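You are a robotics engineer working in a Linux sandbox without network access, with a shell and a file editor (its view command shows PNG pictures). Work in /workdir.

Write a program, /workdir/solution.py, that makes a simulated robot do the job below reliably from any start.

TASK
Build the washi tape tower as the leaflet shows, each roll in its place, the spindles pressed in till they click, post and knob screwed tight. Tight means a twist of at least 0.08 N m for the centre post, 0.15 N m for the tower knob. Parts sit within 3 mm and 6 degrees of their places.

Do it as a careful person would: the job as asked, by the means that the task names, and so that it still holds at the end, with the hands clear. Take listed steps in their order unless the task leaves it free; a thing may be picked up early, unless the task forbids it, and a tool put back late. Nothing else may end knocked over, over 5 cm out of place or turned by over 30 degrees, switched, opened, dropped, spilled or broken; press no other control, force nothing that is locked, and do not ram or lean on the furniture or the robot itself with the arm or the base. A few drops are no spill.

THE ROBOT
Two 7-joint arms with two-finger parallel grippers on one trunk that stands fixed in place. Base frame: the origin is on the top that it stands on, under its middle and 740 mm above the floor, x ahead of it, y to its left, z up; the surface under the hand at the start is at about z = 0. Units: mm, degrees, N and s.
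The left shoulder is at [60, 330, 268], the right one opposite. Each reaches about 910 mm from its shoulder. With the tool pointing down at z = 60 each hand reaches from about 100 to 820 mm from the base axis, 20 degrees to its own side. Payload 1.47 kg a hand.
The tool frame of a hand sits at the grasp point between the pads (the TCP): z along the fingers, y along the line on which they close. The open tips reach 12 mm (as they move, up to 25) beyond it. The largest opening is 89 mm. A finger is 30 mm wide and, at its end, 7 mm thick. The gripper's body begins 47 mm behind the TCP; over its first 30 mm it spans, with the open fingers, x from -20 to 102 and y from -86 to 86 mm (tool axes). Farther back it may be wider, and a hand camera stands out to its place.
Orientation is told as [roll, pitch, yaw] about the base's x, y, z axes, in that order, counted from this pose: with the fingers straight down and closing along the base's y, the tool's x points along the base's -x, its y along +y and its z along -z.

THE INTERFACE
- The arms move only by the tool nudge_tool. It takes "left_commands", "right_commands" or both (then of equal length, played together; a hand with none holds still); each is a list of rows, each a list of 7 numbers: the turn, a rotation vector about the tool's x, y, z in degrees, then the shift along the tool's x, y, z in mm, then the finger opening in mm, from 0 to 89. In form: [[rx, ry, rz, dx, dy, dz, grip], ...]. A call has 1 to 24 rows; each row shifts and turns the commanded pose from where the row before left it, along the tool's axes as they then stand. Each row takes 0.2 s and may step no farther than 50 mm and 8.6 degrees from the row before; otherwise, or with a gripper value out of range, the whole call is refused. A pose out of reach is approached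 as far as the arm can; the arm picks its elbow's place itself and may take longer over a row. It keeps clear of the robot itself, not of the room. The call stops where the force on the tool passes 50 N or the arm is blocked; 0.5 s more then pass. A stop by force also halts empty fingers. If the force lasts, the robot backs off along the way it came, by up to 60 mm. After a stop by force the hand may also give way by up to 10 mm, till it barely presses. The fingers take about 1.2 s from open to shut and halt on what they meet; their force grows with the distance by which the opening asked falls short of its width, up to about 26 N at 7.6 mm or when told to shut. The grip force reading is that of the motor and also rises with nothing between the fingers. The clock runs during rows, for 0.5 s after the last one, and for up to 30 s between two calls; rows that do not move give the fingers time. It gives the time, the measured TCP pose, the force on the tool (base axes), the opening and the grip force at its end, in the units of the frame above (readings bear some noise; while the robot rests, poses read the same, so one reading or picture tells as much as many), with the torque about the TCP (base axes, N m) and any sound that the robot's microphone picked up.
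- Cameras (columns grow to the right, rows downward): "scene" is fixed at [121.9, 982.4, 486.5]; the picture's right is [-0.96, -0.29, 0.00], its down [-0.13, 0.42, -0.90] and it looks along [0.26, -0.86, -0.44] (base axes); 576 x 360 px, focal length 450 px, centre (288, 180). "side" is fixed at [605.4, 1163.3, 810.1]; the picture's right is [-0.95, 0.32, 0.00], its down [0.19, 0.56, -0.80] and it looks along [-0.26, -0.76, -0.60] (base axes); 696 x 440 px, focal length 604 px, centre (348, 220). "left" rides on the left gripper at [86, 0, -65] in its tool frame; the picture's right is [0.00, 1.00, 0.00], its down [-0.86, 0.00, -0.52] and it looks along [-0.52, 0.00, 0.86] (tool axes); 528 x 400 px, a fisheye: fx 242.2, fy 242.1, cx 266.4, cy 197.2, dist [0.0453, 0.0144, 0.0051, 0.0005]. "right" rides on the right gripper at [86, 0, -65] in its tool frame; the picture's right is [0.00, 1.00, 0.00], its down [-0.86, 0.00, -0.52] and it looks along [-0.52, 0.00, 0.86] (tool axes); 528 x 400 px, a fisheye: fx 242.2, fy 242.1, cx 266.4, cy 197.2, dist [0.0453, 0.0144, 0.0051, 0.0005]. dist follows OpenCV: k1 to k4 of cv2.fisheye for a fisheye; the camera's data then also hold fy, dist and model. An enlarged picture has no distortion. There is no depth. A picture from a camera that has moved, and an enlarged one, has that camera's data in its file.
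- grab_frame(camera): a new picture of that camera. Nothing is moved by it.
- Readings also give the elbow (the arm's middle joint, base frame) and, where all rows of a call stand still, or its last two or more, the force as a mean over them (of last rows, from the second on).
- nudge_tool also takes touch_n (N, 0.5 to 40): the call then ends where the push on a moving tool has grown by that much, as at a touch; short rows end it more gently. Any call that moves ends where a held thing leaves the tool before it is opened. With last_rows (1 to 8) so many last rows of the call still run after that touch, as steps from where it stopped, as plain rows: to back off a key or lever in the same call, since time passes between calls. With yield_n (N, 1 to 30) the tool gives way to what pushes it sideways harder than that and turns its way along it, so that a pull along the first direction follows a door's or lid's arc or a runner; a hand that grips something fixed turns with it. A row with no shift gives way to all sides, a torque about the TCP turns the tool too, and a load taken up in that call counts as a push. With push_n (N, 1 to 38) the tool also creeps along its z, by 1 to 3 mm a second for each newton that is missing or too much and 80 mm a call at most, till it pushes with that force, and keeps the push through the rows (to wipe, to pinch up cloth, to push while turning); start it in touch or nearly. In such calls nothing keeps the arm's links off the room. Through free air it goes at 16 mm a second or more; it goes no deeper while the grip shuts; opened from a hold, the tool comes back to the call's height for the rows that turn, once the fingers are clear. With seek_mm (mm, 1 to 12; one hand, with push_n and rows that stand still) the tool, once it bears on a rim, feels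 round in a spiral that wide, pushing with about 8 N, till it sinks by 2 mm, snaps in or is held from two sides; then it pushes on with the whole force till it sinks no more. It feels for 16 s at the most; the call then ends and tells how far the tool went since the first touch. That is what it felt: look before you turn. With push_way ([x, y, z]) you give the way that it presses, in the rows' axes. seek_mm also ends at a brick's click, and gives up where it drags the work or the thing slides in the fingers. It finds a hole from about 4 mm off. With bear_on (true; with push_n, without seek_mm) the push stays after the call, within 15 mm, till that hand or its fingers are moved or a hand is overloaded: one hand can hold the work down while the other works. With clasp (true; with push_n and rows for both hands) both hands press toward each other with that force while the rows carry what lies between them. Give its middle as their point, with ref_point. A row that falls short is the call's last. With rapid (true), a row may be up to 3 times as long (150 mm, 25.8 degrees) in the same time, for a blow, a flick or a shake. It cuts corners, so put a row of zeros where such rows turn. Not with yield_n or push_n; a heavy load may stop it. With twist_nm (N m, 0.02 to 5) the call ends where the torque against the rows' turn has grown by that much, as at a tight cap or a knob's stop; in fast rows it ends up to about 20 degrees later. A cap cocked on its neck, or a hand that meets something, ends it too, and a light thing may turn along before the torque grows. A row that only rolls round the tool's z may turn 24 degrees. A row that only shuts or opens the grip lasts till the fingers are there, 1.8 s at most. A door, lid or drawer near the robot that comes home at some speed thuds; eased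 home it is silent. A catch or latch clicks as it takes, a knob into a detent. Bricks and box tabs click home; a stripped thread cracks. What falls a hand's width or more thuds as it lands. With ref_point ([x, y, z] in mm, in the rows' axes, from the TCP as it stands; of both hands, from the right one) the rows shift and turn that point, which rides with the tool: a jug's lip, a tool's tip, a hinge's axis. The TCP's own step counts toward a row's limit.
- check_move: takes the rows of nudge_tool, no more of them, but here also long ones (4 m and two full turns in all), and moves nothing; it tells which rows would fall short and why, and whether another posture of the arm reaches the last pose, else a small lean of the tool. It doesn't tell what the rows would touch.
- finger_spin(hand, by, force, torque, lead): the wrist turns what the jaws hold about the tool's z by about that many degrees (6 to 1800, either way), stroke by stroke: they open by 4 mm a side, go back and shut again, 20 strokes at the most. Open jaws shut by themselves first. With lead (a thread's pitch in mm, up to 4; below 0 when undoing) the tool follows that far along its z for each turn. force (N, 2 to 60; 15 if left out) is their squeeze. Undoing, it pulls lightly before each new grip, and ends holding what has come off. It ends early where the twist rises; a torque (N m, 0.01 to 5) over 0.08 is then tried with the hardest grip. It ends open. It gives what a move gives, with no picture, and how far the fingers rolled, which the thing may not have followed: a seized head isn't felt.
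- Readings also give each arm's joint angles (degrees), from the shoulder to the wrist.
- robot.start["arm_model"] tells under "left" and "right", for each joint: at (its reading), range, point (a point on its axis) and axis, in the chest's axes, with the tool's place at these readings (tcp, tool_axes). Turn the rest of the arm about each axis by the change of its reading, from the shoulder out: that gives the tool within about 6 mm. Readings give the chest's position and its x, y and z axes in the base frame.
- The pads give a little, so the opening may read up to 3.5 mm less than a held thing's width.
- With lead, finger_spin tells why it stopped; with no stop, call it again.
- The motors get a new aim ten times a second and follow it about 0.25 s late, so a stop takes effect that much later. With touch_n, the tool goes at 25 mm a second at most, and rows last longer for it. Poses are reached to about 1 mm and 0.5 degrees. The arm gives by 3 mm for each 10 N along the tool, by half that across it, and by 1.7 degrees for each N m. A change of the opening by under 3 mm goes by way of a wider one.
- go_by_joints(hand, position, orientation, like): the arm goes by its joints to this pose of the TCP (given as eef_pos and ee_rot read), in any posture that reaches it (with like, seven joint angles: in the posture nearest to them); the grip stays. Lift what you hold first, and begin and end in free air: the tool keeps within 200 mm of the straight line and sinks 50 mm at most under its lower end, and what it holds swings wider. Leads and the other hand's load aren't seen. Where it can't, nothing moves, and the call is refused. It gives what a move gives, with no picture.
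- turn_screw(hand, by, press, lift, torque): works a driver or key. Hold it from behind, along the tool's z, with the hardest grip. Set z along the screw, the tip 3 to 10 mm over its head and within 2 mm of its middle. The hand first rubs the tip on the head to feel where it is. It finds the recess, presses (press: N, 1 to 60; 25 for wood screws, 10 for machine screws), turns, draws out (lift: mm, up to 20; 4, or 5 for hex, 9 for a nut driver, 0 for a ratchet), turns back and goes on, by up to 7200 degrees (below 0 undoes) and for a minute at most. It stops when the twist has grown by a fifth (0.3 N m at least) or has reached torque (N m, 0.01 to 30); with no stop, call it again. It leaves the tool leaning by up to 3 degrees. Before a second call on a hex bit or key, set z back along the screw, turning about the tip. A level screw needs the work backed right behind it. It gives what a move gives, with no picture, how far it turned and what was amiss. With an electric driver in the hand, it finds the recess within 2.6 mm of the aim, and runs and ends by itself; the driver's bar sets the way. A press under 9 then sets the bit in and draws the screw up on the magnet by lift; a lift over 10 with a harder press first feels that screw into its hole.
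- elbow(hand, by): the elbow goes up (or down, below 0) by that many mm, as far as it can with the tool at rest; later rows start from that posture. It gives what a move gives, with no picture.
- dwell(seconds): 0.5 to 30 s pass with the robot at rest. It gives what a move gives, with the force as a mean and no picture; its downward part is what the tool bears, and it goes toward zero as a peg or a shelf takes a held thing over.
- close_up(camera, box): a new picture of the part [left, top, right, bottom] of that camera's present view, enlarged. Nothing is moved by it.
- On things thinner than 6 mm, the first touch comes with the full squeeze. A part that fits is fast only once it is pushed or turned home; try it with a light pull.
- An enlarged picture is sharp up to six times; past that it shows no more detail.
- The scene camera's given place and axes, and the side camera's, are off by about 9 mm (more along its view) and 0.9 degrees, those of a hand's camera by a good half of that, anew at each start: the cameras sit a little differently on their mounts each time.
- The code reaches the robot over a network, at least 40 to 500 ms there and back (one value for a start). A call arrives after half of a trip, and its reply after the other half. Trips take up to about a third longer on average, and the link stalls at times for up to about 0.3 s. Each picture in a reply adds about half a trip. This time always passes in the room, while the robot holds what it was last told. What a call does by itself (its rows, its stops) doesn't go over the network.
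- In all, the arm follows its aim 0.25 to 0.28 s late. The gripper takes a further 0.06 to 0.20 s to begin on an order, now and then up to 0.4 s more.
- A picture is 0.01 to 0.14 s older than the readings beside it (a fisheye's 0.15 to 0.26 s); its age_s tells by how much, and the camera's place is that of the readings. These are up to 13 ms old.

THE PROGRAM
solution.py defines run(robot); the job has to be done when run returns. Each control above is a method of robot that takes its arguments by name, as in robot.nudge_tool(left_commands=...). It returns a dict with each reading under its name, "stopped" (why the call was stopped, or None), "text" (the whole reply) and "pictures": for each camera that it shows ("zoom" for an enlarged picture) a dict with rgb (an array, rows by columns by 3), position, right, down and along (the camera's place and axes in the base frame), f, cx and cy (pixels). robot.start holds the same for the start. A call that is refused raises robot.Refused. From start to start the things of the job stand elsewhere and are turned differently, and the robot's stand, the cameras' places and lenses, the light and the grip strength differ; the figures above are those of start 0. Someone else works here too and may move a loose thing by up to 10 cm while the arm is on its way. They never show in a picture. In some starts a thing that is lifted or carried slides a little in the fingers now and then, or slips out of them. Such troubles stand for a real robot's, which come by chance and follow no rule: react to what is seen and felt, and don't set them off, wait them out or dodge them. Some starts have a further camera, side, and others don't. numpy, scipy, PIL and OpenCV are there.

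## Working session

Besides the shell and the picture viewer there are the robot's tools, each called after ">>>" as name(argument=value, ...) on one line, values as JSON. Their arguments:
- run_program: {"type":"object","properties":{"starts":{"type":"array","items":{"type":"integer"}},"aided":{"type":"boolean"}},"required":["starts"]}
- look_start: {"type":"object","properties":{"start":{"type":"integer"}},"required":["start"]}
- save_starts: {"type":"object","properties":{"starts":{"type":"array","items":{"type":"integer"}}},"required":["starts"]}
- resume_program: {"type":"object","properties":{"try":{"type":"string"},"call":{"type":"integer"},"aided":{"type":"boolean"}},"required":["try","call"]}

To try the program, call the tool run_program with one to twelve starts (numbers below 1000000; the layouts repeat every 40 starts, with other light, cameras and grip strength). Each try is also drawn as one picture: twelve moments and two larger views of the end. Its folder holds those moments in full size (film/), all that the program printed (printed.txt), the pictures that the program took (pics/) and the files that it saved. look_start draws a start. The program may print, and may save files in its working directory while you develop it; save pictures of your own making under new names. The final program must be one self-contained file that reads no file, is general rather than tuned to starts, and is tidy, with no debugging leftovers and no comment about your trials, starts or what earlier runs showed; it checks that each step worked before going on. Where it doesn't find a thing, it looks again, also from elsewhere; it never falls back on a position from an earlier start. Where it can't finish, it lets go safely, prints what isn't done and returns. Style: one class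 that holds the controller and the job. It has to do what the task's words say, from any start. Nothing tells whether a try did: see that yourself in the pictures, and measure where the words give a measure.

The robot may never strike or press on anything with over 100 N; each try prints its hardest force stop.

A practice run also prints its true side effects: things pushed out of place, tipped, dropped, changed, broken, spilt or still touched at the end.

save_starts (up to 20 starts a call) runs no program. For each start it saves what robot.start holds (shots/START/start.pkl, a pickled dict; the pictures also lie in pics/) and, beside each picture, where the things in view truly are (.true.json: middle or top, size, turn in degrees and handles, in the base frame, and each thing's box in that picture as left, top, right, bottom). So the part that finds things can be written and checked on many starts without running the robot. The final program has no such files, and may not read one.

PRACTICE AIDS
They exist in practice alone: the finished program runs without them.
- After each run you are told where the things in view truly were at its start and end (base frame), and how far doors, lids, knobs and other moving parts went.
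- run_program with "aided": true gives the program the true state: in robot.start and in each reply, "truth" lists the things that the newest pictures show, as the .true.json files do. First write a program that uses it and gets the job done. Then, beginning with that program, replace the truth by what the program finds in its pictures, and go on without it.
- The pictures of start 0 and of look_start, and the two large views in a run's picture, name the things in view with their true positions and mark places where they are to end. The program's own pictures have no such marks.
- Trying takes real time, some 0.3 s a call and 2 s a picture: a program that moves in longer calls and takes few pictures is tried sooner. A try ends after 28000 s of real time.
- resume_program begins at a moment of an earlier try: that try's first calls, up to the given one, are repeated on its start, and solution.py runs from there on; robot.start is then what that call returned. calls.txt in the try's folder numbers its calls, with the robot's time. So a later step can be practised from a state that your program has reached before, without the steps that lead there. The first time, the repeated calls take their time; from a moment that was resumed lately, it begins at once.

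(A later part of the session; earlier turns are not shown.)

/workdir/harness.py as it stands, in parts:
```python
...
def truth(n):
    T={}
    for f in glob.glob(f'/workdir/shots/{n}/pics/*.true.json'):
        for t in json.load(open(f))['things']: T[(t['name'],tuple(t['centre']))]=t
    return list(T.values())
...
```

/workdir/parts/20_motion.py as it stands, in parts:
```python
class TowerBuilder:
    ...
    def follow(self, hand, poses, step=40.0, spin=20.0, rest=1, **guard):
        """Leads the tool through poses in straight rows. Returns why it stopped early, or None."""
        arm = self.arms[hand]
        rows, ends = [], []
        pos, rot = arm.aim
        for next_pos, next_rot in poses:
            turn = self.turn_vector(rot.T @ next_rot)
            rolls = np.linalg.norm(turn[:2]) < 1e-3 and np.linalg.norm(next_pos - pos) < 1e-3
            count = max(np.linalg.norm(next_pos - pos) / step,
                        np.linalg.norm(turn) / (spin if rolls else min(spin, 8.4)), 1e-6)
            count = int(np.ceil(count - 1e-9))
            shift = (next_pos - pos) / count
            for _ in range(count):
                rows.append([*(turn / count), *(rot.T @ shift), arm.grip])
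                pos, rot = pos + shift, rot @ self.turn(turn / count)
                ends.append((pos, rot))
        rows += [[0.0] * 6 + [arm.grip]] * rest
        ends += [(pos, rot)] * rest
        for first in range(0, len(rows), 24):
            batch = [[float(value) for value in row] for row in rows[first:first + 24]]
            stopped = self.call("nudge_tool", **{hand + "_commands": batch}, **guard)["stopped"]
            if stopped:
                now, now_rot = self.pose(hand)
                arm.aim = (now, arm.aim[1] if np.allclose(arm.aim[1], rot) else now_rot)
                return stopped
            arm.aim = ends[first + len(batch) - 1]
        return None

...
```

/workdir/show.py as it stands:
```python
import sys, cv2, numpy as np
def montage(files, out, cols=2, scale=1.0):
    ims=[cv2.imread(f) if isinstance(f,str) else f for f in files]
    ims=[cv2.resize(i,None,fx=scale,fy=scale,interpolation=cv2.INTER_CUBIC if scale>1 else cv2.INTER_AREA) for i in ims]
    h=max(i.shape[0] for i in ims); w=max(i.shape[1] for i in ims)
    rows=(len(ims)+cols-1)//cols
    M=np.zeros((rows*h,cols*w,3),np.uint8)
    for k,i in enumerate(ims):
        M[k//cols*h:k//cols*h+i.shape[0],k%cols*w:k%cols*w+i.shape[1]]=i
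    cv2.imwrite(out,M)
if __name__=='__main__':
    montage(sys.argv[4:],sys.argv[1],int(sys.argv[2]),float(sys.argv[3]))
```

```bash
cd /workdir && for n in 8 11 12; do echo == $n; grep "TIGHT\|HEARD\|post target\|TROUBLE" runs/021_start$n/log.txt | cut -c1-170 | sed 's/TIGHT //; s/twist //; s/nudge_tool//; s/ spin.*//; s/\/0//g; s/loose //' | awk '/TROUBLE.*popped/{c++} c<1'; done;  for n in 0 3 4; do echo == 017 $n; grep "tighten\|stroke\|gripped" runs/017_start$n/log.txt | tail -24 | cut -c1-110; done
```

```text
== 8
118 post target 0.100
392 post 0 0.031 [-1.68 3.17 9.96] [295.80 -40.60 73.80] 0 base -14 plat 105 post -94
400 post 1 0.043 [-1.97 3.33 9.88] [295.90 -40.70 73.80] 0 base -14 plat 105 post -95
408 post 2 0.069 [-1.91 2.26 7.74] [295.90 -40.80 73.70] 0 base -14 plat 105 post -96
418 post 3 0.085 [-1.49 0.48 9.16] [296.00 -40.80 73.50] 0 base -14 plat 105 post -97
426 post 4 0.091 [-1.13 0.88 8.98] [296.10 -40.80 73.40] 0 base -15 plat 105 post -99
434 post 5 0.101 [-1.16 0.76 8.52] [296.20 -41.20 73.30] 0 base -15 plat 105 post -100
536 HEARD  snap
610 HEARD  snap
685 HEARD  snap
1075 knob 0 -0.029 [-3.60 2.21 7.31] [292.50 -38.30 123.80] 0 base -35 plat -155 post -120
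1087 knob 1 0.017 [-1.33 2.52 7.03] [292.40 -38.40 123.90] 0 base -35 plat -155 post -121
1097 knob 2 0.011 [-0.73 2.28 10.83] [292.40 -38.70 123.60] 0 base -35 plat -155 post -121
1105 knob 3 0.019 [-0.59 0.23 7.57] [292.40 -38.60 123.10] 0 base -35 plat -155 post -121
1118 knob 4 0.015 [0.26 -0.16 8.82] [292.40 -38.60 122.90] 0 base -35 plat -155 post -121
1149 knob 0 0.022 [-1.42 1.27 9.82] [292.80 -39.00 125.10] 0 base -33 plat -153 post -119
1158 knob 1 0.036 [-1.41 1.56 9.68] [292.90 -39.00 125.00] 0 base -33 plat -153 post -119
1166 knob 2 0.040 [-0.79 2.71 9.69] [292.80 -39.20 124.90] 0 base -33 plat -153 post -119
1174 knob 3 0.048 [-0.12 1.22 7.49] [292.80 -39.20 124.70] 0 base -33 plat -154 post -119
1184 knob 4 0.048 [1.25 0.76 8.34] [292.60 -39.30 124.60] 0 base -33 plat -154 post -119
1192 knob 5 0.052 [-0.62 -0.01 6.86] [292.70 -39.40 124.30] 0 base -33 plat -154 post -119
1202 knob 6 0.058 [-1.29 0.52 8.98] [292.70 -39.40 123.80] 0 base -33 plat -154 post -119
1210 knob 7 0.040 [0.37 -0.51 7.52] [292.60 -39.20 123.50] 0 base -33 plat -154 post -119
1219 knob 8 0.002 [-0.34 0.43 11.17] [292.70 -39.40 122.90] 0 base -33 plat -154 post -120
1227 knob 9 0.040 [-0.30 -1.89 7.61] [292.80 -39.10 122.70] 0 base -33 plat -154 post -120
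1239 knob 10 0.060 [-1.34 1.19 9.55] [292.90 -39.30 122.40] 0 base -33 plat -154 post -120
1241 HEARD  pop, pop, pop
1247 knob 11 0.054 [0.00 -0.43 8.39] [292.60 -39.20 122.60] 3 base -33 plat -155 post -121
1255 knob 12 0.054 [0.89 0.08 8.39] [292.40 -39.20 122.50] 3 base -34 plat -156 post -121
1263 knob 13 0.052 [-0.63 2.41 9.90] [292.10 -39.50 122.40] 3 base -35 plat -157 post -122
1272 knob 14 0.068 [-1.21 0.50 9.00] [292.20 -39.50 121.80] 3 base -35 plat -157 post -122
1287 TROUBLE knob a
1454 HEARD  snap
1482 HEARD  snap
1501 HEARD  pop
1502 HEARD  snap
1560 HEARD  snap
1631 knob 0 0.020 [-2.06 1.03 7.89] [290.10 -38.30 124.30] 0 base -37 plat -157 post -120
1639 knob 1 0.027 [-0.52 1.09 5.37] [290.00 -38.40 124.30] 0 base -37 plat -157 post -120
1649 knob 2 0.037 [-1.61 0.54 7.61] [290.00 -38.40 124.00] 0 base -37 plat -157 post -120
1658 knob 3 0.022 [-1.58 2.70 9.77] [289.90 -38.80 123.90] 0 base -37 plat -157 post -120
1667 knob 4 0.049 [-2.82 1.70 10.46] [290.00 -39.00 123.70] 0 base -37 plat -157 post -120
1675 knob 5 0.031 [-0.13 -0.86 6.74] [289.90 -38.80 123.70] 0 base -37 plat -157 post -120
1684 knob 6 0.038 [-2.94 1.26 10.03] [290.10 -38.90 123.50] 0 base -37 plat -157 post -121
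1692 knob 7 0.059 [-1.06 -0.12 9.06] [290.00 -38.80 123.50] 0 base -37 plat -157 post -121
1701 knob 8 0.051 [0.05 1.27 8.81] [290.00 -38.80 123.50] 0 base -37 plat -157 post -121
1702 HEARD  pop
1709 knob 9 0.065 [-2.00 0.94 11.51] [290.10 -38.70 123.30] 1 base -37 plat -158 post -121
1711 HEARD  pop
1717 knob 10 0.079 [-0.15 1.06 9.23] [289.90 -38.80 123.20] 2 base -37 plat -159 post -122
1719 HEARD  pop, snap
1720 HEARD  pop
1725 knob 11 0.059 [1.58 0.02 8.49] [289.60 -38.60 123.00] 3 base -38 plat -159 post -122
1733 knob 12 0.072 [0.28 0.53 7.19] [289.60 -38.90 122.60] 3 base -38 plat -160 post -123
1741 TROUBLE knob a
== 11
98 post target 0.100
329 post 0 0.037 [-3.72 2.66 8.34] [422.90 47.40 73.40] 0 base -78 plat 174 post -76
335 post 1 0.045 [-2.77 0.96 7.64] [423.00 47.10 73.40] 0 base -78 plat 174 post -76
342 post 2 0.043 [-1.82 1.89 9.50] [422.90 47.10 73.30] 0 base -78 plat 174 post -79
348 post 3 0.043 [-1.58 2.21 9.27] [423.10 46.80 73.40] 0 base -78 plat 174 post -80
355 post 4 0.057 [-2.09 1.85 9.22] [423.20 46.70 73.40] 0 base -78 plat 174 post -82
361 post 5 0.079 [-2.45 1.76 9.68] [423.20 46.60 73.20] 0 base -78 plat 174 post -82
367 post 6 0.085 [-1.09 1.08 7.29] [423.20 46.70 73.20] 0 base -78 plat 174 post -84
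374 post 7 0.105 [-1.93 1.83 9.08] [423.30 46.60 73.10] 0 base -78 plat 174 post -85
463 HEARD  snap
514 HEARD  snap
556 HEARD  snap
917 knob 0 0.036 [-1.26 -0.15 7.37] [422.20 47.40 125.00] 0 base -83 plat 157 post -89
924 knob 1 0.030 [-1.08 1.09 9.49] [422.20 47.30 124.90] 0 base -83 plat 157 post -89
930 knob 2 0.054 [-1.33 0.86 9.71] [422.30 47.30 124.90] 0 base -83 plat 157 post -89
936 knob 3 0.040 [-2.56 0.84 9.85] [422.40 47.20 124.90] 0 base -83 plat 157 post -89
942 knob 4 0.054 [-2.27 1.06 9.92] [422.40 47.20 124.90] 0 base -83 plat 157 post -90
948 knob 5 0.070 [-2.10 0.91 9.51] [422.60 47.20 124.70] 0 base -83 plat 156 post -90
954 knob 6 0.072 [-1.94 1.34 9.62] [422.70 47.20 124.70] 0 base -83 plat 156 post -90
960 knob 7 0.064 [-0.69 1.51 9.35] [422.70 47.20 124.60] 0 base -83 plat 156 post -90
967 knob 8 0.070 [-0.74 1.10 9.08] [422.70 47.00 124.40] 0 base -83 plat 156 post -90
973 knob 9 0.072 [-0.76 1.10 9.10] [422.70 46.90 124.10] 0 base -83 plat 156 post -90
974 HEARD  pop
979 knob 10 0.074 [0.54 0.38 6.10] [422.70 47.00 123.90] 1 base -83 plat 156 post -90
981 HEARD  pop
986 knob 11 0.060 [-0.58 -0.78 8.59] [422.50 46.90 123.70] 2 base -83 plat 156 post -90
992 knob 12 0.064 [-0.84 -1.00 8.54] [422.60 46.90 123.40] 2 base -83 plat 156 post -90
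998 knob 13 0.058 [-2.11 0.66 9.23] [422.80 46.60 123.00] 2 base -83 plat 156 post -90
1009 TROUBLE knob a
1095 HEARD  pop
1124 HEARD  snap
1142 HEARD  snap
1161 HEARD  snap
1225 knob 0 0.018 [-0.48 1.55 9.06] [422.00 48.40 125.90] 0 base -83 plat 158 post -87
1231 knob 1 0.024 [-0.64 1.77 9.24] [421.90 48.30 125.80] 0 base -83 plat 158 post -87
1237 knob 2 0.016 [-2.51 1.25 10.05] [422.10 48.30 125.70] 0 base -83 plat 157 post -87
1243 knob 3 0.030 [-2.49 1.95 9.70] [422.10 48.20 125.60] 0 base -83 plat 157 post -87
1249 knob 4 0.036 [-1.16 1.85 9.24] [422.10 48.20 125.60] 0 base -83 plat 157 post -87
1255 knob 5 0.052 [-2.56 1.61 9.92] [422.20 48.10 125.50] 0 base -83 plat 157 post -88
1262 knob 6 0.056 [-0.45 0.76 6.74] [422.30 48.20 125.30] 0 base -83 plat 157 post -88
1269 knob 7 0.048 [-1.74 1.35 9.83] [422.30 48.00 125.10] 0 base -83 plat 157 post -88
1275 knob 8 0.062 [-0.41 1.31 8.85] [422.20 47.80 124.80] 0 base -83 plat 157 post -88
1276 HEARD  pop
1281 knob 9 0.054 [-2.18 1.11 8.71] [422.30 47.60 124.50] 1 base -83 plat 157 post -88
1287 knob 10 -0.020 [-0.08 0.13 6.20] [422.10 47.70 124.30] 1 base -83 plat 156 post -88
1294 knob 11 0.036 [-1.23 -0.73 8.60] [422.10 47.80 123.70] 1 base -83 plat 156 post -88
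1301 knob 12 0.042 [-0.87 -0.35 8.16] [422.10 47.90 123.40] 1 base -83 plat 156 post -88
1303 HEARD  pop, pop
1325 knob 0 0.066 [-1.93 2.43 8.04] [422.60 47.80 125.80] 3 base -83 plat 156 post -89
1331 knob 1 0.066 [-2.19 2.23 7.43] [422.90 47.60 125.50] 3 base -83 plat 155 post -89
1338 knob 2 0.064 [-1.53 1.10 9.08] [422.90 47.40 125.10] 3 base -83 plat 155 post -89
1344 knob 3 0.062 [-2.06 1.23 9.39] [422.80 47.30 124.80] 3 base -83 plat 155 post -89
1354 TROUBLE knob a
== 12
104 post target 0.100
385 post 0 0.034 [-2.27 -0.01 8.06] [408.90 287.10 71.70] 0 base 180 plat 100 post -42
392 post 1 0.058 [-2.52 -0.36 8.02] [409.20 287.00 71.80] 0 base 180 plat 100 post -42
398 post 2 0.078 [-3.47 -2.09 11.25] [409.40 287.00 71.70] 0 base 180 plat 100 post -44
405 post 3 0.066 [0.10 -1.52 6.46] [409.20 286.90 71.70] 0 base 180 plat 100 post -46
414 post 4 0.070 [-3.73 -1.22 13.59] [409.40 287.00 71.50] 0 base 180 plat 100 post -47
422 post 5 0.074 [-1.59 -1.77 9.90] [409.50 287.10 71.40] 0 base 179 plat 100 post -49
428 post 6 0.100 [-0.39 -1.09 6.64] [409.40 287.20 71.40] 0 base 179 plat 100 post -50
437 post 7 0.088 [-2.26 0.07 10.61] [409.60 287.00 71.30] 0 base 179 plat 100 post -52
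443 post 8 0.100 [-1.78 0.40 10.97] [409.60 287.00 71.30] 0 base 179 plat 100 post -55
450 post 9 0.106 [-1.67 -1.41 9.80] [409.50 287.10 71.20] 0 base 179 plat 100 post -57
504 HEARD  snap
575 HEARD  snap
620 HEARD  snap
976 knob 0 0.017 [-2.94 0.44 8.95] [412.40 286.20 125.00] 0 base 146 plat 146 post -90
982 knob 1 0.027 [-2.86 0.30 8.34] [412.50 286.10 124.90] 0 base 146 plat 146 post -90
989 knob 2 0.020 [-2.58 -1.97 8.27] [412.70 286.20 124.70] 0 base 146 plat 146 post -90
996 knob 3 0.029 [-2.61 -1.95 8.61] [412.70 286.30 124.60] 0 base 146 plat 146 post -90
1003 knob 4 0.031 [-2.52 -1.43 8.40] [412.60 286.40 124.60] 0 base 146 plat 146 post -90
1009 knob 5 0.045 [-1.73 -1.22 8.46] [412.60 286.40 124.50] 0 base 146 plat 146 post -90
1016 knob 6 0.033 [-2.07 -1.91 8.24] [412.70 286.40 124.40] 0 base 146 plat 146 post -90
1023 knob 7 0.031 [-1.21 -2.27 6.26] [412.70 286.50 124.30] 0 base 146 plat 146 post -90
1031 knob 8 0.062 [-4.13 -0.10 10.82] [413.20 286.40 124.10] 0 base 146 plat 146 post -90
1038 knob 9 0.055 [-0.81 -0.62 9.24] [413.10 286.40 123.90] 0 base 146 plat 145 post -90
1045 knob 10 0.067 [-1.36 1.48 9.67] [413.10 286.30 123.80] 0 base 146 plat 145 post -90
1047 HEARD  pop, pop, pop
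1052 knob 11 0.057 [0.21 -0.58 6.33] [413.10 286.30 123.70] 3 base 145 plat 144 post -91
1060 knob 12 0.074 [-1.29 0.76 9.65] [413.30 286.20 123.30] 3 base 145 plat 144 post -91
1062 HEARD  snap
1062 HEARD  pop
1067 knob 13 0.072 [-0.85 -0.92 8.96] [413.30 286.50 123.10] 3 base 145 plat 144 post -92
1074 knob 14 0.088 [-0.57 0.10 9.21] [413.10 286.70 123.00] 3 base 145 plat 144 post -92
1084 TROUBLE knob the base is not where it was seen [412.50 286.20 173.30] 37.200 3
1228 HEARD  snap
1294 HEARD  snap
1338 HEARD  snap
1376 HEARD  pop
1405 knob 0 0.006 [-4.25 0.74 9.40] [413.80 286.60 126.70] 1 base 151 plat 151 post -84
1412 knob 1 0.018 [-2.29 0.96 8.17] [413.80 286.50 126.70] 1 base 151 plat 150 post -84
1419 knob 2 0.022 [-2.31 0.91 8.60] [413.90 286.50 126.70] 1 base 151 plat 150 post -84
1426 knob 3 0.038 [-2.01 -0.05 8.50] [414.00 286.40 126.60] 1 base 150 plat 150 post -84
1454 knob 0 0.059 [-0.55 -0.33 5.56] [413.90 286.30 125.80] 1 base 152 plat 152 post -82
1462 knob 1 0.049 [-2.92 -0.68 10.21] [414.20 286.20 125.30] 1 base 152 plat 152 post -82
1469 knob 2 0.053 [-1.57 -0.70 8.09] [414.50 286.20 124.80] 1 base 152 plat 152 post -82
1476 knob 3 0.053 [-1.42 -0.64 8.02] [414.50 286.20 124.60] 1 base 152 plat 152 post -82
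1486 TROUBLE knob a
== 017 0
1454 stroke 4 [362.00 108.90 124.70] [-0.56 0.34 3.34] -140.334 False 
1470 stroke 5 [361.70 109.20 123.10] [-1.13 -1.88 3.27] -140.704 False 
1485 stroke 6 [361.60 109.00 121.50] [-2.47 -0.57 4.63] -140.653 False 
1501 stroke 7 [361.20 108.00 120.00] [0.87 0.86 0.86] -56.682 True 
1522    tighten 0.028 [-1.82 1.42 5.86] [361.50 107.80 119.90] 
1532    tighten 0.056 [-2.48 1.71 5.62] [361.70 107.80 119.90] 
1532 stroke 8 [361.70 107.80 119.90] [-2.48 1.71 5.62] 122.048 False 
1542 stroke 9 [362.60 107.60 119.20] [-0.27 -0.74 -0.12] 138.722 True 
1561    tighten 0.072 [-0.85 -1.14 4.81] [362.70 107.40 119.20] 
1574    tighten 0.060 [-1.81 -0.07 7.07] [362.80 107.00 118.30] 
1584    tighten 0.044 [-1.67 -0.38 4.62] [362.80 107.30 117.80] 
1584 stroke 10 [362.80 107.30 117.80] [-1.67 -0.38 4.62] 112.978 False 
1595 stroke 11 [361.80 106.80 117.70] [-2.06 -2.15 1.17] 139.306 True 
1614    tighten 0.078 [-1.18 0.67 4.60] [364.10 107.60 118.00] 
1628    tighten 0.082 [-2.05 1.91 7.56] [364.00 107.20 117.50] 
1638    tighten 0.086 [-0.82 1.76 4.74] [363.80 107.30 117.00] 
1649    tighten 0.086 [-0.45 0.18 3.46] [363.70 107.90 116.30] 
1661    tighten 0.076 [1.59 0.37 5.61] [363.70 107.90 115.70] 
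1671    tighten 0.174 [-1.13 0.43 5.03] [363.40 107.80 115.20] 
1683    tighten 0.234 [-3.38 1.60 8.97] [362.90 107.60 115.00] 
1696    tighten 0.190 [-3.58 1.45 9.41] [362.30 107.70 115.00] 
1708    tighten 0.160 [-2.07 0.63 6.61] [361.50 108.00 115.00] 
1718    tighten 0.278 [-2.57 2.59 7.72] [361.50 108.60 115.00] 
1718 stroke 12 [361.50 108.60 115.00] [-2.57 2.59 7.72] 50.140 False 
== 017 3
1263 stroke 2 [389.40 13.00 127.90] [-0.19 -0.20 4.48] -140.140 False 
1281 stroke 3 [389.80 12.90 125.40] [-1.13 0.39 6.66] -139.866 False 
1299 stroke 4 [389.60 12.50 123.70] [-3.80 2.29 7.30] -139.800 False 
1318 stroke 5 [392.10 13.10 121.80] [0.13 2.91 5.19] -140.083 False 
1338 stroke 6 [392.20 13.10 119.30] [0.17 1.68 2.68] -140.226 False 
1356 stroke 7 [393.00 13.10 117.90] [0.07 0.17 -0.86] -60.185 True 
1377    tighten 0.044 [0.78 -0.10 5.65] [392.90 12.70 118.00] 
1386    tighten 0.066 [0.62 -0.48 3.73] [392.70 12.50 117.80] 
1396    tighten 0.096 [-1.84 0.87 7.63] [392.80 11.90 117.40] 
1405    tighten 0.088 [-0.01 -0.09 5.92] [392.60 12.20 116.80] 
1414    tighten 0.040 [-1.00 0.33 5.07] [392.40 12.00 116.30] 
1414 stroke 8 [392.40 12.00 116.30] [-1.00 0.33 5.07] 94.776 False 
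1425 stroke 9 [391.90 11.50 115.70] [-1.97 -0.21 0.99] 138.854 True 
1446    tighten 0.066 [-0.65 0.34 3.86] [392.50 11.30 116.10] 
1457    tighten 0.080 [-1.20 0.33 3.75] [392.40 11.40 115.40] 
1467    tighten 0.096 [-1.56 -0.98 6.24] [392.10 11.60 115.30] 
1476    tighten 0.206 [-3.70 0.44 7.33] [392.00 11.20 115.10] 
1485    tighten 0.202 [-1.70 0.57 6.90] [392.40 11.60 115.20] 
1494    tighten 0.144 [-3.40 0.31 8.15] [391.90 11.50 115.00] 
1504    tighten 0.262 [-3.41 -0.07 8.06] [390.80 11.80 115.00] 
1512    tighten 0.244 [-3.57 2.07 9.04] [391.80 11.90 114.90] 
1523    tighten 0.256 [-3.44 2.03 9.12] [390.90 12.10 115.20] 
1535    tighten 0.158 [-2.45 2.70 7.08] [390.70 12.40 115.20] 
1535 stroke 10 [390.70 12.40 115.20] [-2.45 2.70 7.08] 50.142 False 
== 017 4
1232 gripped 27.900 28.600 [-0.20 0.00 42.10]
1241 stroke 0 [406.70 85.50 131.40] [-1.78 -0.20 1.71] -139.708 False 
1257 stroke 1 [406.70 85.60 130.10] [-1.00 1.02 4.39] -139.856 False 
1273 stroke 2 [406.80 85.50 127.80] [-2.73 0.37 4.74] -139.891 False 
1290 stroke 3 [407.00 85.40 125.50] [-2.22 2.12 4.40] -140.157 False 
1306 stroke 4 [407.00 85.40 123.90] [-3.53 -0.28 3.71] -139.795 False 
1322 stroke 5 [406.90 85.40 122.10] [0.24 -0.57 3.04] -139.812 False 
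1338 stroke 6 [407.20 85.50 120.50] [-0.66 0.03 4.50] -140.084 False 
1354 stroke 7 [407.10 85.50 118.60] [-0.02 -0.10 0.48] -56.487 True 
1375    tighten 0.040 [-3.16 1.39 6.43] [407.70 85.00 119.00] 
1384    tighten 0.044 [-1.95 0.34 5.19] [407.60 85.00 118.90] 
1384 stroke 8 [407.60 85.00 118.90] [-1.95 0.34 5.19] 121.740 False 
1395 stroke 9 [407.50 85.00 118.80] [-1.38 0.27 0.08] 138.947 True 
1413    tighten 0.094 [-1.68 0.16 5.50] [408.40 84.20 118.60] 
1422    tighten 0.078 [-1.03 -0.56 3.63] [408.30 84.30 118.10] 
1433    tighten 0.070 [-1.68 0.36 5.30] [408.10 84.10 117.50] 
1442    tighten 0.082 [0.55 1.03 3.36] [408.00 84.50 117.00] 
1452    tighten 0.092 [-1.76 0.50 5.86] [407.90 84.50 116.60] 
1461    tighten 0.080 [-2.05 0.97 4.57] [408.10 85.20 115.70] 
1472    tighten 0.108 [-0.96 1.97 4.66] [407.90 85.20 115.10] 
1482    tighten 0.174 [-3.09 1.68 7.46] [407.20 85.00 115.10] 
1492    tighten 0.130 [-3.05 2.01 7.40] [407.80 85.20 115.10] 
1500    tighten 0.246 [-2.67 1.50 8.20] [407.80 85.20 115.10] 
1500 stroke 10 [407.80 85.20 115.10] [-2.67 1.50 8.20] 50.540 False 
```

```bash
cd /workdir && ls runs/021_start6/pics | wc -l; ls runs/021_start6/pics | sed -n '150,160p'; grep -n "grab_frame" runs/021_start6/calls.txt | sed -n '50,75p' | cut -c1-100; head -c 600 $(ls runs/021_start6/pics/*.json | tail -3 | head -1)
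```

```text
280
384_left.png
394_left.json
394_left.png
403_zoom.json
403_zoom.png
407_zoom.json
407_zoom.png
416_zoom.json
416_zoom.png
435_zoom.json
435_zoom.png
706:706 1054.2 s grab_frame
714:714 1060.6 s grab_frame
722:722 1067.1 s grab_frame
726:726 1071.0 s grab_frame
750:750 1094.1 s grab_frame
758:758 1100.5 s grab_frame
766:766 1107.0 s grab_frame
774:774 1113.5 s grab_frame
783:783 1121.5 s grab_frame
791:791 1128.0 s grab_frame
799:799 1134.4 s grab_frame
808:808 1142.4 s grab_frame
816:816 1148.9 s grab_frame
824:824 1155.4 s grab_frame
832:832 1161.8 s grab_frame
841:841 1169.7 s grab_frame
849:849 1176.1 s grab_frame
857:857 1182.6 s grab_frame
865:865 1189.2 s grab_frame
888:888 1220.4 s grab_frame
904:904 1242.2 s grab_frame
920:920 1263.2 s grab_frame
1122:1122 1565.0 s grab_frame
1146:1146 1592.7 s grab_frame
1154:1154 1599.2 s grab_frame
1162:1162 1605.6 s grab_frame
{"position": [163.7, -0.6, 230.0], "right": [0.057, 0.9984, 0.004], "down": [0.8569, -0.0509, 0.513], "along": [0.5124, -0.0259, -0.8584], "f": 242.2, "cx": 266.4, "cy": 197.2, "fy": 242.1, "dist": [0.0453, 0.0144, 0.0051, 0.0005], "model": "fisheye", "age_s": 0.195}
```

```bash
cd /workdir && python3 - <<'E'
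import cv2,numpy as np,glob
T=[]
for n in (750,758,766,774,783,791,799,808,816,824,832,841,849,857,865):
    f=glob.glob(f'runs/021_start6/pics/{n}_*.png')[0]; im=cv2.imread(f)
    c=im[135:235,216:316]; c=(255*(c/255.)**.5).astype(np.uint8)
    T.append(cv2.resize(c,None,fx=3,fy=3,interpolation=cv2.INTER_CUBIC))
cv2.imwrite('v/a.png',np.vstack([np.hstack(T[i:i+5]) for i in (0,5,10)]))
E
```

```text
Traceback (most recent call last):
  File "<stdin>", line 4, in <module>
IndexError: list index out of range
```

View /workdir/v/a.png

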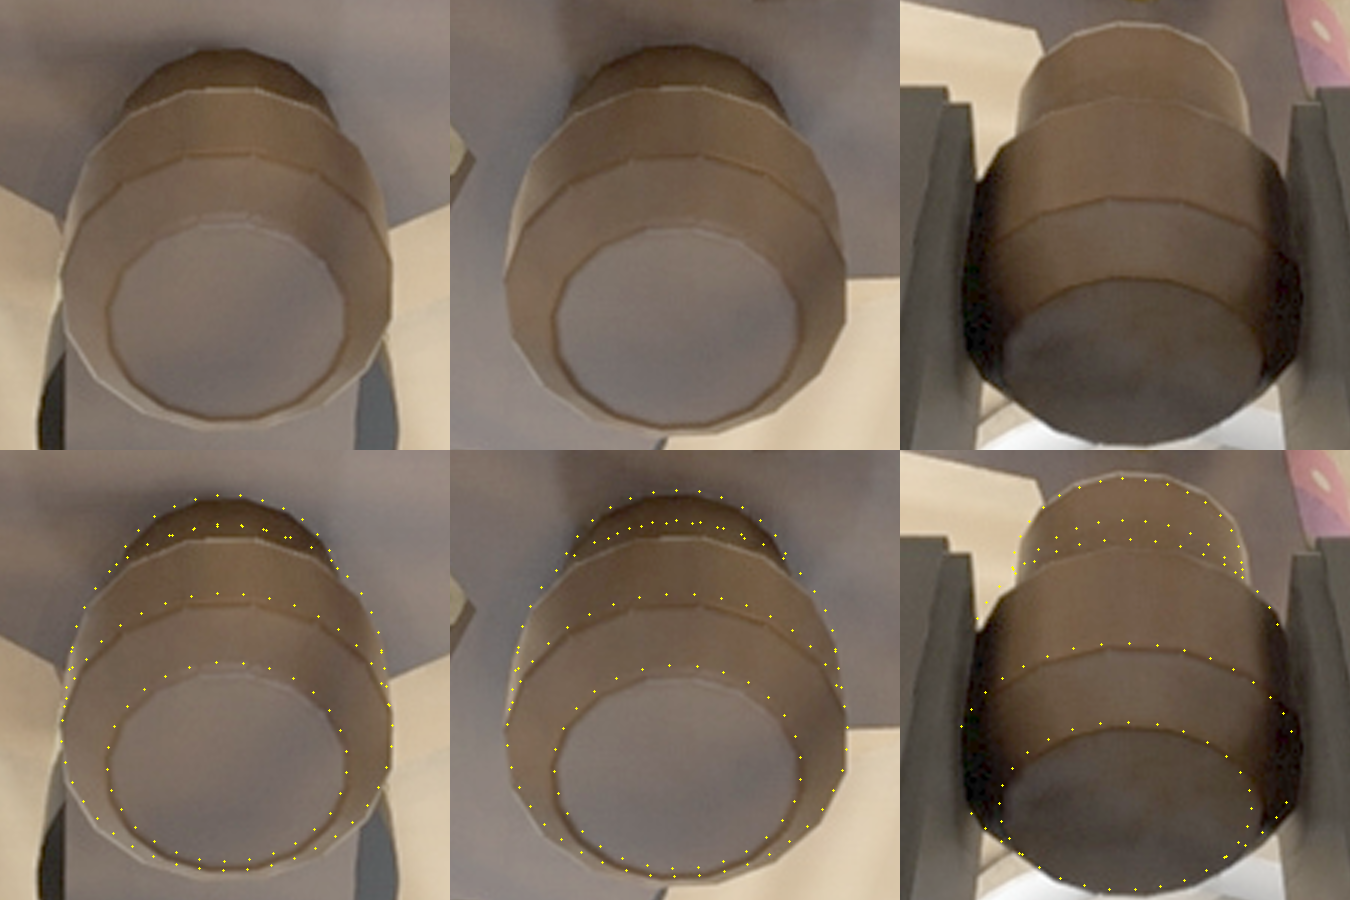

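```bash
cd /workdir && ls runs/021_start6/pics | grep png | sort -n | tr '\n' ' '; ls runs/021_start11/pics | grep png | sort -n | tail -50| tr '\n' ' '; grep -n "grab_frame" runs/021_start11/calls.txt | awk '$2>910 && $2<1000' | cut -c1-40 | tr '\n' ';'
```

```text
000_left.png 000_right.png 000_scene.png 000_side.png 011_left.png 012_zoom.png 020_zoom.png 024_zoom.png 028_zoom.png 031_zoom.png 037_left.png 041_left.png 044_left.png 048_left.png 052_left.png 057_left.png 060_left.png 064_left.png 067_left.png 071_left.png 078_zoom.png 087_zoom.png 114_zoom.png 126_left.png 139_left.png 153_left.png 167_left.png 180_left.png 191_left.png 216_left.png 225_left.png 233_left.png 241_left.png 250_left.png 258_left.png 266_left.png 275_left.png 283_left.png 291_left.png 301_left.png 309_left.png 317_left.png 325_left.png 334_left.png 342_left.png 350_left.png 359_left.png 368_left.png 376_left.png 384_left.png 394_left.png 403_zoom.png 407_zoom.png 416_zoom.png 435_zoom.png 440_zoom.png 450_zoom.png 457_zoom.png 462_zoom.png 467_zoom.png 483_zoom.png 493_zoom.png 497_zoom.png 500_zoom.png 503_zoom.png 506_zoom.png 515_zoom.png 521_zoom.png 526_zoom.png 531_zoom.png 550_zoom.png 555_zoom.png 563_zoom.png 589_zoom.png 597_zoom.png 605_zoom.png 621_zoom.png 633_left.png 645_left.png 657_left.png 669_left.png 681_left.png 693_left.png 705_left.png 717_left.png 742_left.png 751_left.png 759_left.png 767_left.png 776_left.png 780_left.png 804_left.png 812_left.png 820_left.png 828_left.png 838_left.png 846_left.png 854_left.png 863_left.png 871_left.png 879_left.png 887_left.png 896_left.png 904_left.png 913_left.png 921_left.png 929_zoom.png 932_zoom.png 944_left.png 947_zoom.png 960_left.png 965_zoom.png 977_left.png 981_zoom.png 984_zoom.png 1003_zoom.png 1017_zoom.png 1029_zoom.png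 1042_zoom.png 1055_zoom.png 1069_zoom.png 1082_zoom.png 1098_zoom.png 1116_zoom.png 1131_zoom.png 1134_zoom.png 1148_zoom.png 1161_zoom.png 1174_zoom.png 1183_left.png 1207_left.png 1215_left.png 1223_left.png 1231_left.png 1235_left.png 1259_left.png 1267_left.png 1275_left.png 1283_left.png 1290_zoom.png 563_left.png 578_left.png 592_left.png 618_left.png 627_left.png 635_left.png 643_left.png 651_left.png 659_left.png 667_left.png 676_left.png 684_left.png 692_left.png 700_left.png 709_left.png 717_left.png 725_left.png 735_zoom.png 738_zoom.png 752_left.png 755_zoom.png 769_left.png 772_zoom.png 785_left.png 789_zoom.png 792_zoom.png 811_zoom.png 825_zoom.png 840_zoom.png 853_zoom.png 865_left.png 891_left.png 899_left.png 907_left.png 916_left.png 924_left.png 932_left.png 940_left.png 949_left.png 957_left.png 965_left.png 973_left.png 982_left.png 990_left.png 993_left.png 1018_left.png 1026_left.png 1035_left.png 1043_left.png 1051_zoom.png 566:566 916.8 s grab_frame;575:575 924.2 s grab_frame;583:583 930.3 s grab_frame;591:591 936.4 s grab_frame;599:599 942.4 s grab_frame;607:607 948.5 s grab_frame;615:615 954.5 s grab_frame;623:623 960.6 s grab_frame;631:631 966.7 s grab_frame;639:639 972.8 s grab_frame;647:647 978.8 s grab_frame;656:656 986.2 s grab_frame;664:664 992.3 s grab_frame;672:672 998.4 s grab_frame;
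```

```bash
cd /workdir && python3 - <<'E'
import cv2,numpy as np,glob
T=[]
for n in (804,812,820,828,838,846,854,863,871,879,887,896,904,913,921):
    f=glob.glob(f'runs/021_start6/pics/{n}_*.png')[0]; im=cv2.imread(f)
    c=im[115:215,216:316]; c=(255*(c/255.)**.5).astype(np.uint8)
    T.append(cv2.resize(c,None,fx=3,fy=3,interpolation=cv2.INTER_CUBIC))
cv2.imwrite('v/a.png',np.vstack([np.hstack(T[i:i+5]) for i in (0,5,10)]))
E
```

```text
(no output)
```

View /workdir/v/a.png

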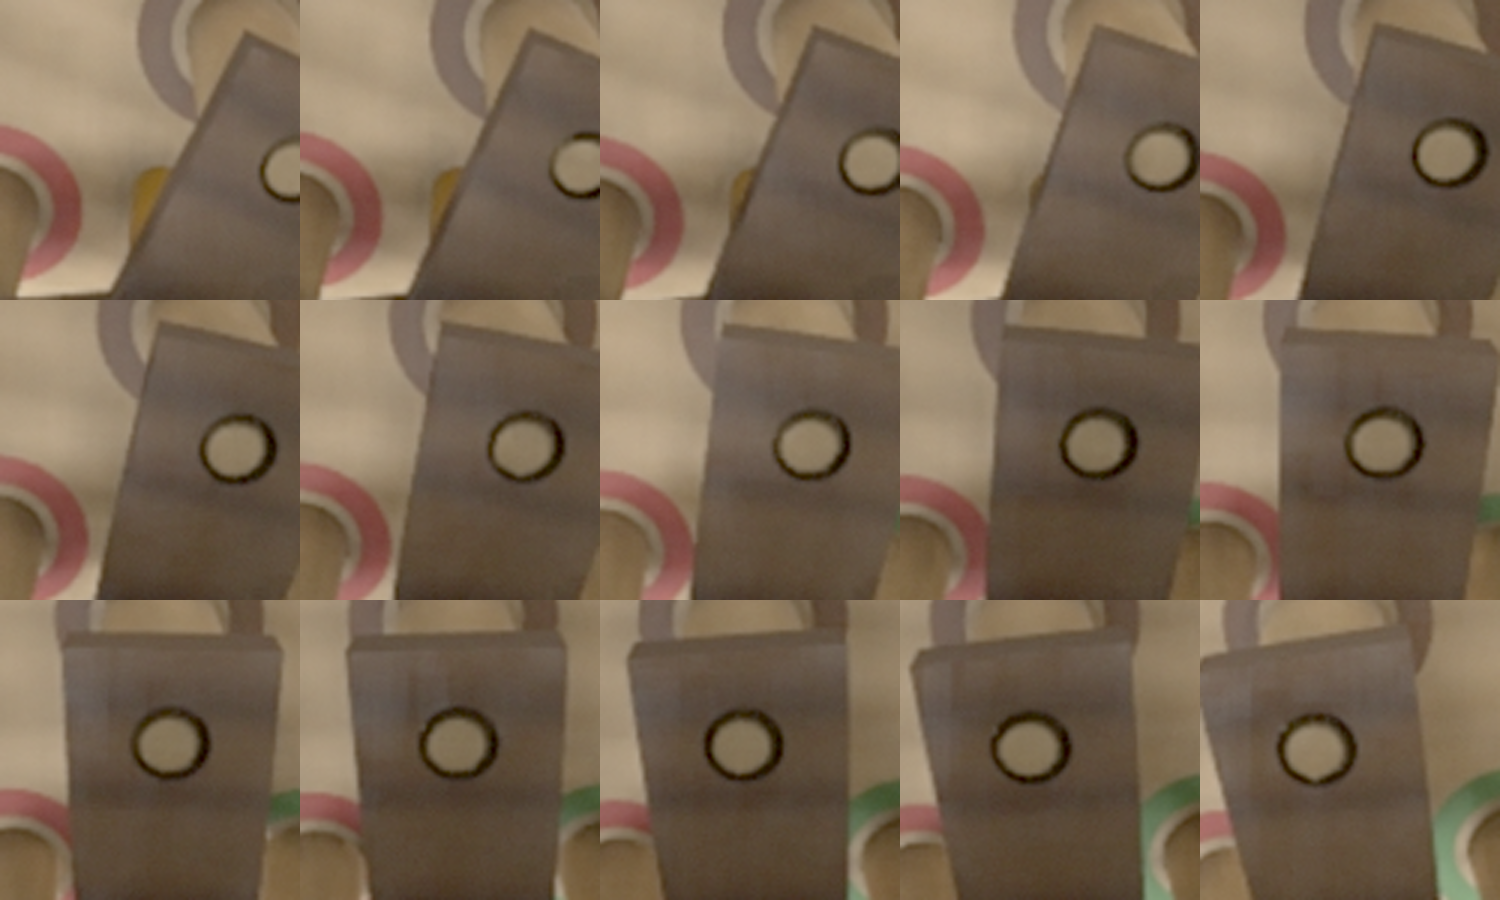

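```bash
cd /workdir && python3 - <<'E'
import cv2,numpy as np,glob
T=[]
for n in (804,812,820,828,838,846,854,863,871,879,887,896,904,913,921):
    f=glob.glob(f'runs/021_start6/pics/{n}_*.png')[0]; im=cv2.imread(f)
    c=im[205:305,216:316]; c=(255*np.clip(c/160.,0,1)**.6).astype(np.uint8)
    T.append(cv2.resize(c,None,fx=3,fy=3,interpolation=cv2.INTER_CUBIC))
cv2.imwrite('v/a.png',np.vstack([np.hstack(T[i:i+5]) for i in (0,5,10)]))
E
```

```text
(no output)
```

View /workdir/v/a.png

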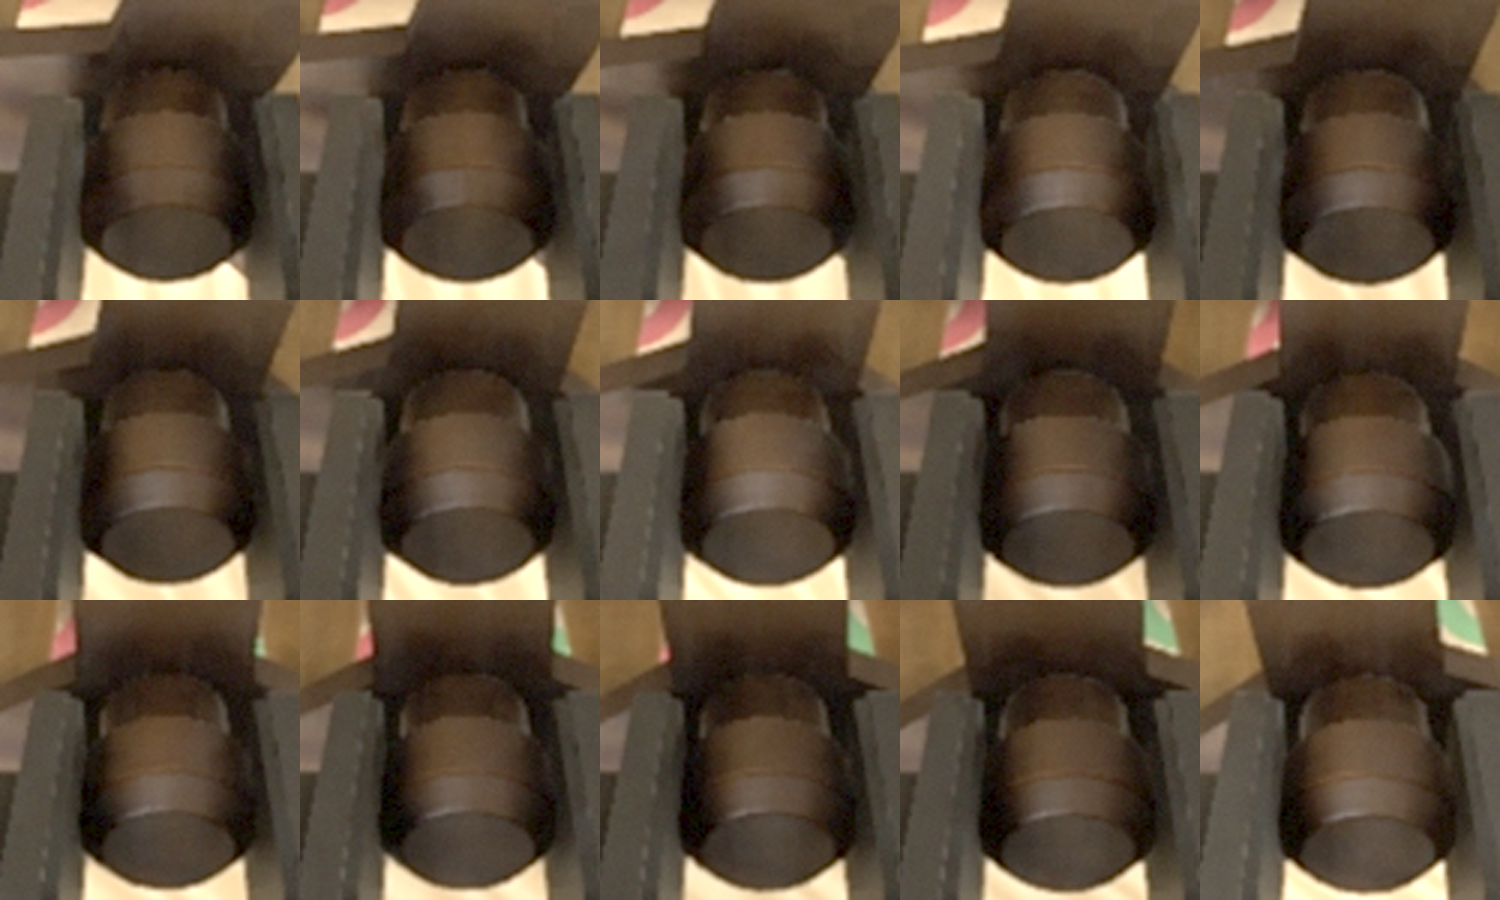

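```bash
cd /workdir && python3 - <<'E'
from harness import *
print([ [t['foot_top_z'][0] for t in truth(n) if t['name']=='centre post'][:1] for n in range(28)])
E
grep "pick\|gripped\|contact\|SLID" runs/021_start9/log.txt | cut -c1-110; grep -A16 "gripped 2[56]" runs/021_start9/log.txt | cut -c1-110 | head -24; for n in 6 8 10 11 12; do echo $n; grep "contact\|SLID\|seated\|found centre" runs/021_start$n/log.txt | cut -c1-70 | tr '\n' ';'; echo; done
```

```text
[[4.0], [4.0], [4.0], [4.0], [4.0], [4.0], [4.0], [4.0], [4.0], [4.0], [4.0], [4.0], [4.0], [4.0], [4.0], [4.0], [4.0], [4.0], [4.0], [4.0], [4.0], [4.0], [4.0], [4.0], [4.0], [4.0], [4.0], [4.0]]
161 pick centre post [453.21 149.86 3.96] [-0.06 0.34 -0.04] q 0.681
169 gripped 15.900 25.900 [-0.20 -0.00 58.50]
214 gripped 15.900 25.900 [0.66 -0.00 61.53]
585 pick spindle in the brown ring [208.77 194.29 -0.03] [0.45 -1.02 -0.03] q 0.468
593 gripped 26.100 26.000 [16.47 0.00 71.26]
605 SLID [-2.54 -0.44 2.08] 0.658
621 contact 0.000 0 [0.73 0.57 7.90] 9.000
630 contact 0.000 0 [1.15 -0.65 7.68] 9.000
638 contact 1.100 0 [1.40 0.21 7.86] 9.000
646 contact 1.100 180 [-1.38 -0.42 7.82] 9.000
652 contact 1.100 60 [0.58 1.88 7.83] 9.000
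660 contact 1.100 240 [-0.28 -1.52 7.71] 9.000
668 contact 1.100 120 [-0.69 2.41 7.77] 9.000
677 contact 1.100 300 [0.96 -0.99 7.87] 9.000
687 contact 2.000 0 [2.56 0.11 7.63] 9.000
695 contact 2.000 150 [-1.03 1.11 7.64] 9.000
702 contact 2.000 300 [0.87 -1.58 7.72] 9.000
710 contact 2.000 450 [0.20 2.95 7.55] 9.000
718 contact 2.000 600 [-0.76 -2.05 7.54] 9.000
726 contact 2.000 750 [2.57 2.27 7.66] 9.000
734 contact 2.000 900 [-1.36 -0.73 7.56] 9.000
742 contact 2.000 1050 [1.67 -0.61 7.61] 9.000
749 contact 2.000 1200 [-0.17 1.78 7.64] 9.000
757 contact 2.000 1350 [-0.25 -2.04 7.61] 9.000
593 gripped 26.100 26.000 [16.47 0.00 71.26]
605      try [-0.60 -0.21 0.01] [0.16 0.42 0.00] 0.530
605      try [-2.54 -0.44 2.08] [0.22 1.27 -0.00] 0.598
605      try [-2.56 -0.43 2.13] [0.21 1.30 0.00] 0.596
605      try [0.67 -0.35 10.23] [0.05 1.55 0.00] 0.358
605      try [2.38 -0.36 12.96] [0.01 3.00 0.00] 0.346
605      try [2.90 -0.23 0.88] [0.03 10.74 0.01] 0.491
605 SLID [-2.54 -0.44 2.08] 0.658
605   tower [416.66 329.54 -0.22] [0.07 0.58 -0.08] 0 -34.129 q 0.717
607      try [0.37 0.12 0.01] [0.10 -0.03 0.00] 0.617
607      try [0.21 0.12 0.23] [0.09 0.13 -0.00] 0.619
607      try [0.29 0.12 0.31] [0.09 0.32 0.00] 0.619
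607      try [2.89 0.04 9.28] [-0.02 1.15 0.00] 0.402
607      try [4.14 -0.01 14.38] [-0.01 0.34 0.00] 0.333
607      try [-0.15 0.11 0.64] [0.10 -0.06 0.01] 0.611
607   tower [416.95 329.56 -0.36] [0.29 0.02 -0.14] 0 -34.121 q 0.710
612       [-1.83 1.93 8.34] [0.35 1.13 0.08]
6
98   found centre post [416.85 -84.85 4.00] [0.00 0.00 1.00] 0.987 [-0;168 seated [0.07 0.50 6.73] 0;535 seated [0.27 0.43 5.73] 0;572 contact 0.000 0 [0.36 -0.30 8.97] 9.000;578 contact 0.000 0 [0.09 -0.21 9.14] 9.000;584 contact 1.100 0 [1.33 0.09 9.27] 9.000;600 seated [-1.40 0.27 6.39] 0;667 contact 0.000 0 [1.02 0.16 8.74] 9.000;672 contact 0.000 0 [-0.07 0.00 7.68] 9.000;678 contact 1.100 0 [1.65 0.53 8.72] 9.000;698 seated [-0.86 0.08 5.92] 0;752 seated [-0.32 -1.37 3.99] 0;800 seated [0.25 0.48 6.04] 0;
8
118   found centre post [339.97 -204.72 4.00] [0.00 0.00 1.00] 0.851 [;176 contact 0.000 0 [0.44 -1.16 9.99] 10.000;191 seated [0.34 0.41 7.19] 0;549 seated [-0.01 -0.03 5.73] 0;600 SLID [-0.13 -0.03 2.54] 0.550;620 seated [-0.03 0.27 4.73] 0;665 contact 0.000 0 [0.43 0.79 8.60] 9.000;687 seated [-0.34 -0.81 6.10] 0;756 seated [0.43 0.44 4.12] 0;799 seated [0.81 -0.89 5.83] 0;
10
132   found centre post [351.43 110.68 4.00] [0.00 0.00 1.00] 1.113 [-;195 contact 0.000 0 [0.18 -0.41 9.36] 10.000;220 seated [-0.82 -0.23 6.55] 0;530 seated [-0.63 0.10 5.55] 0;584 seated [-0.33 -0.14 5.84] 0;625 contact 0.000 0 [-0.14 0.15 7.37] 9.000;652 seated [0.12 0.37 5.57] 0;719 seated [0.03 -0.31 4.21] 0;765 seated [0.19 0.10 6.02] 0;
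11
98   found centre post [405.93 -87.34 4.00] [0.00 0.00 1.00] 1.105 [-0;158 seated [-0.20 0.06 6.97] 0;449 contact 0.000 0 [0.04 0.20 6.40] 9.000;464 seated [-0.14 0.11 6.61] 0;496 SLID [0.39 0.59 3.27] 0.573;519 seated [0.14 0.43 6.14] 0;560 seated [-0.61 0.40 5.60] 0;617 seated [0.30 -0.67 3.84] 0;662 seated [-0.61 -0.34 5.74] 0;
12
104   found centre post [461.13 143.80 0.00] [0.00 0.00 1.00] 0.952 [-;151 SLID [2.44 -0.27 -2.67] 0.733;164 contact 0.000 0 [1.09 0.17 8.83] 10.000;172 contact 0.000 0 [0.49 0.79 8.84] 10.000;179 contact 1.100 0 [1.22 -0.25 8.82] 10.000;201 seated [-1.15 0.16 7.22] 0;506 seated [0.58 0.40 5.52] 0;532 SLID [-2.03 -0.58 2.23] 0.570;557 seated [0.04 0.13 6.74] 1;624 seated [-0.25 -0.16 5.45] 0;684 seated [0.12 0.26 4.43] 0;726 seated [-0.62 -0.17 5.71] 0;
```

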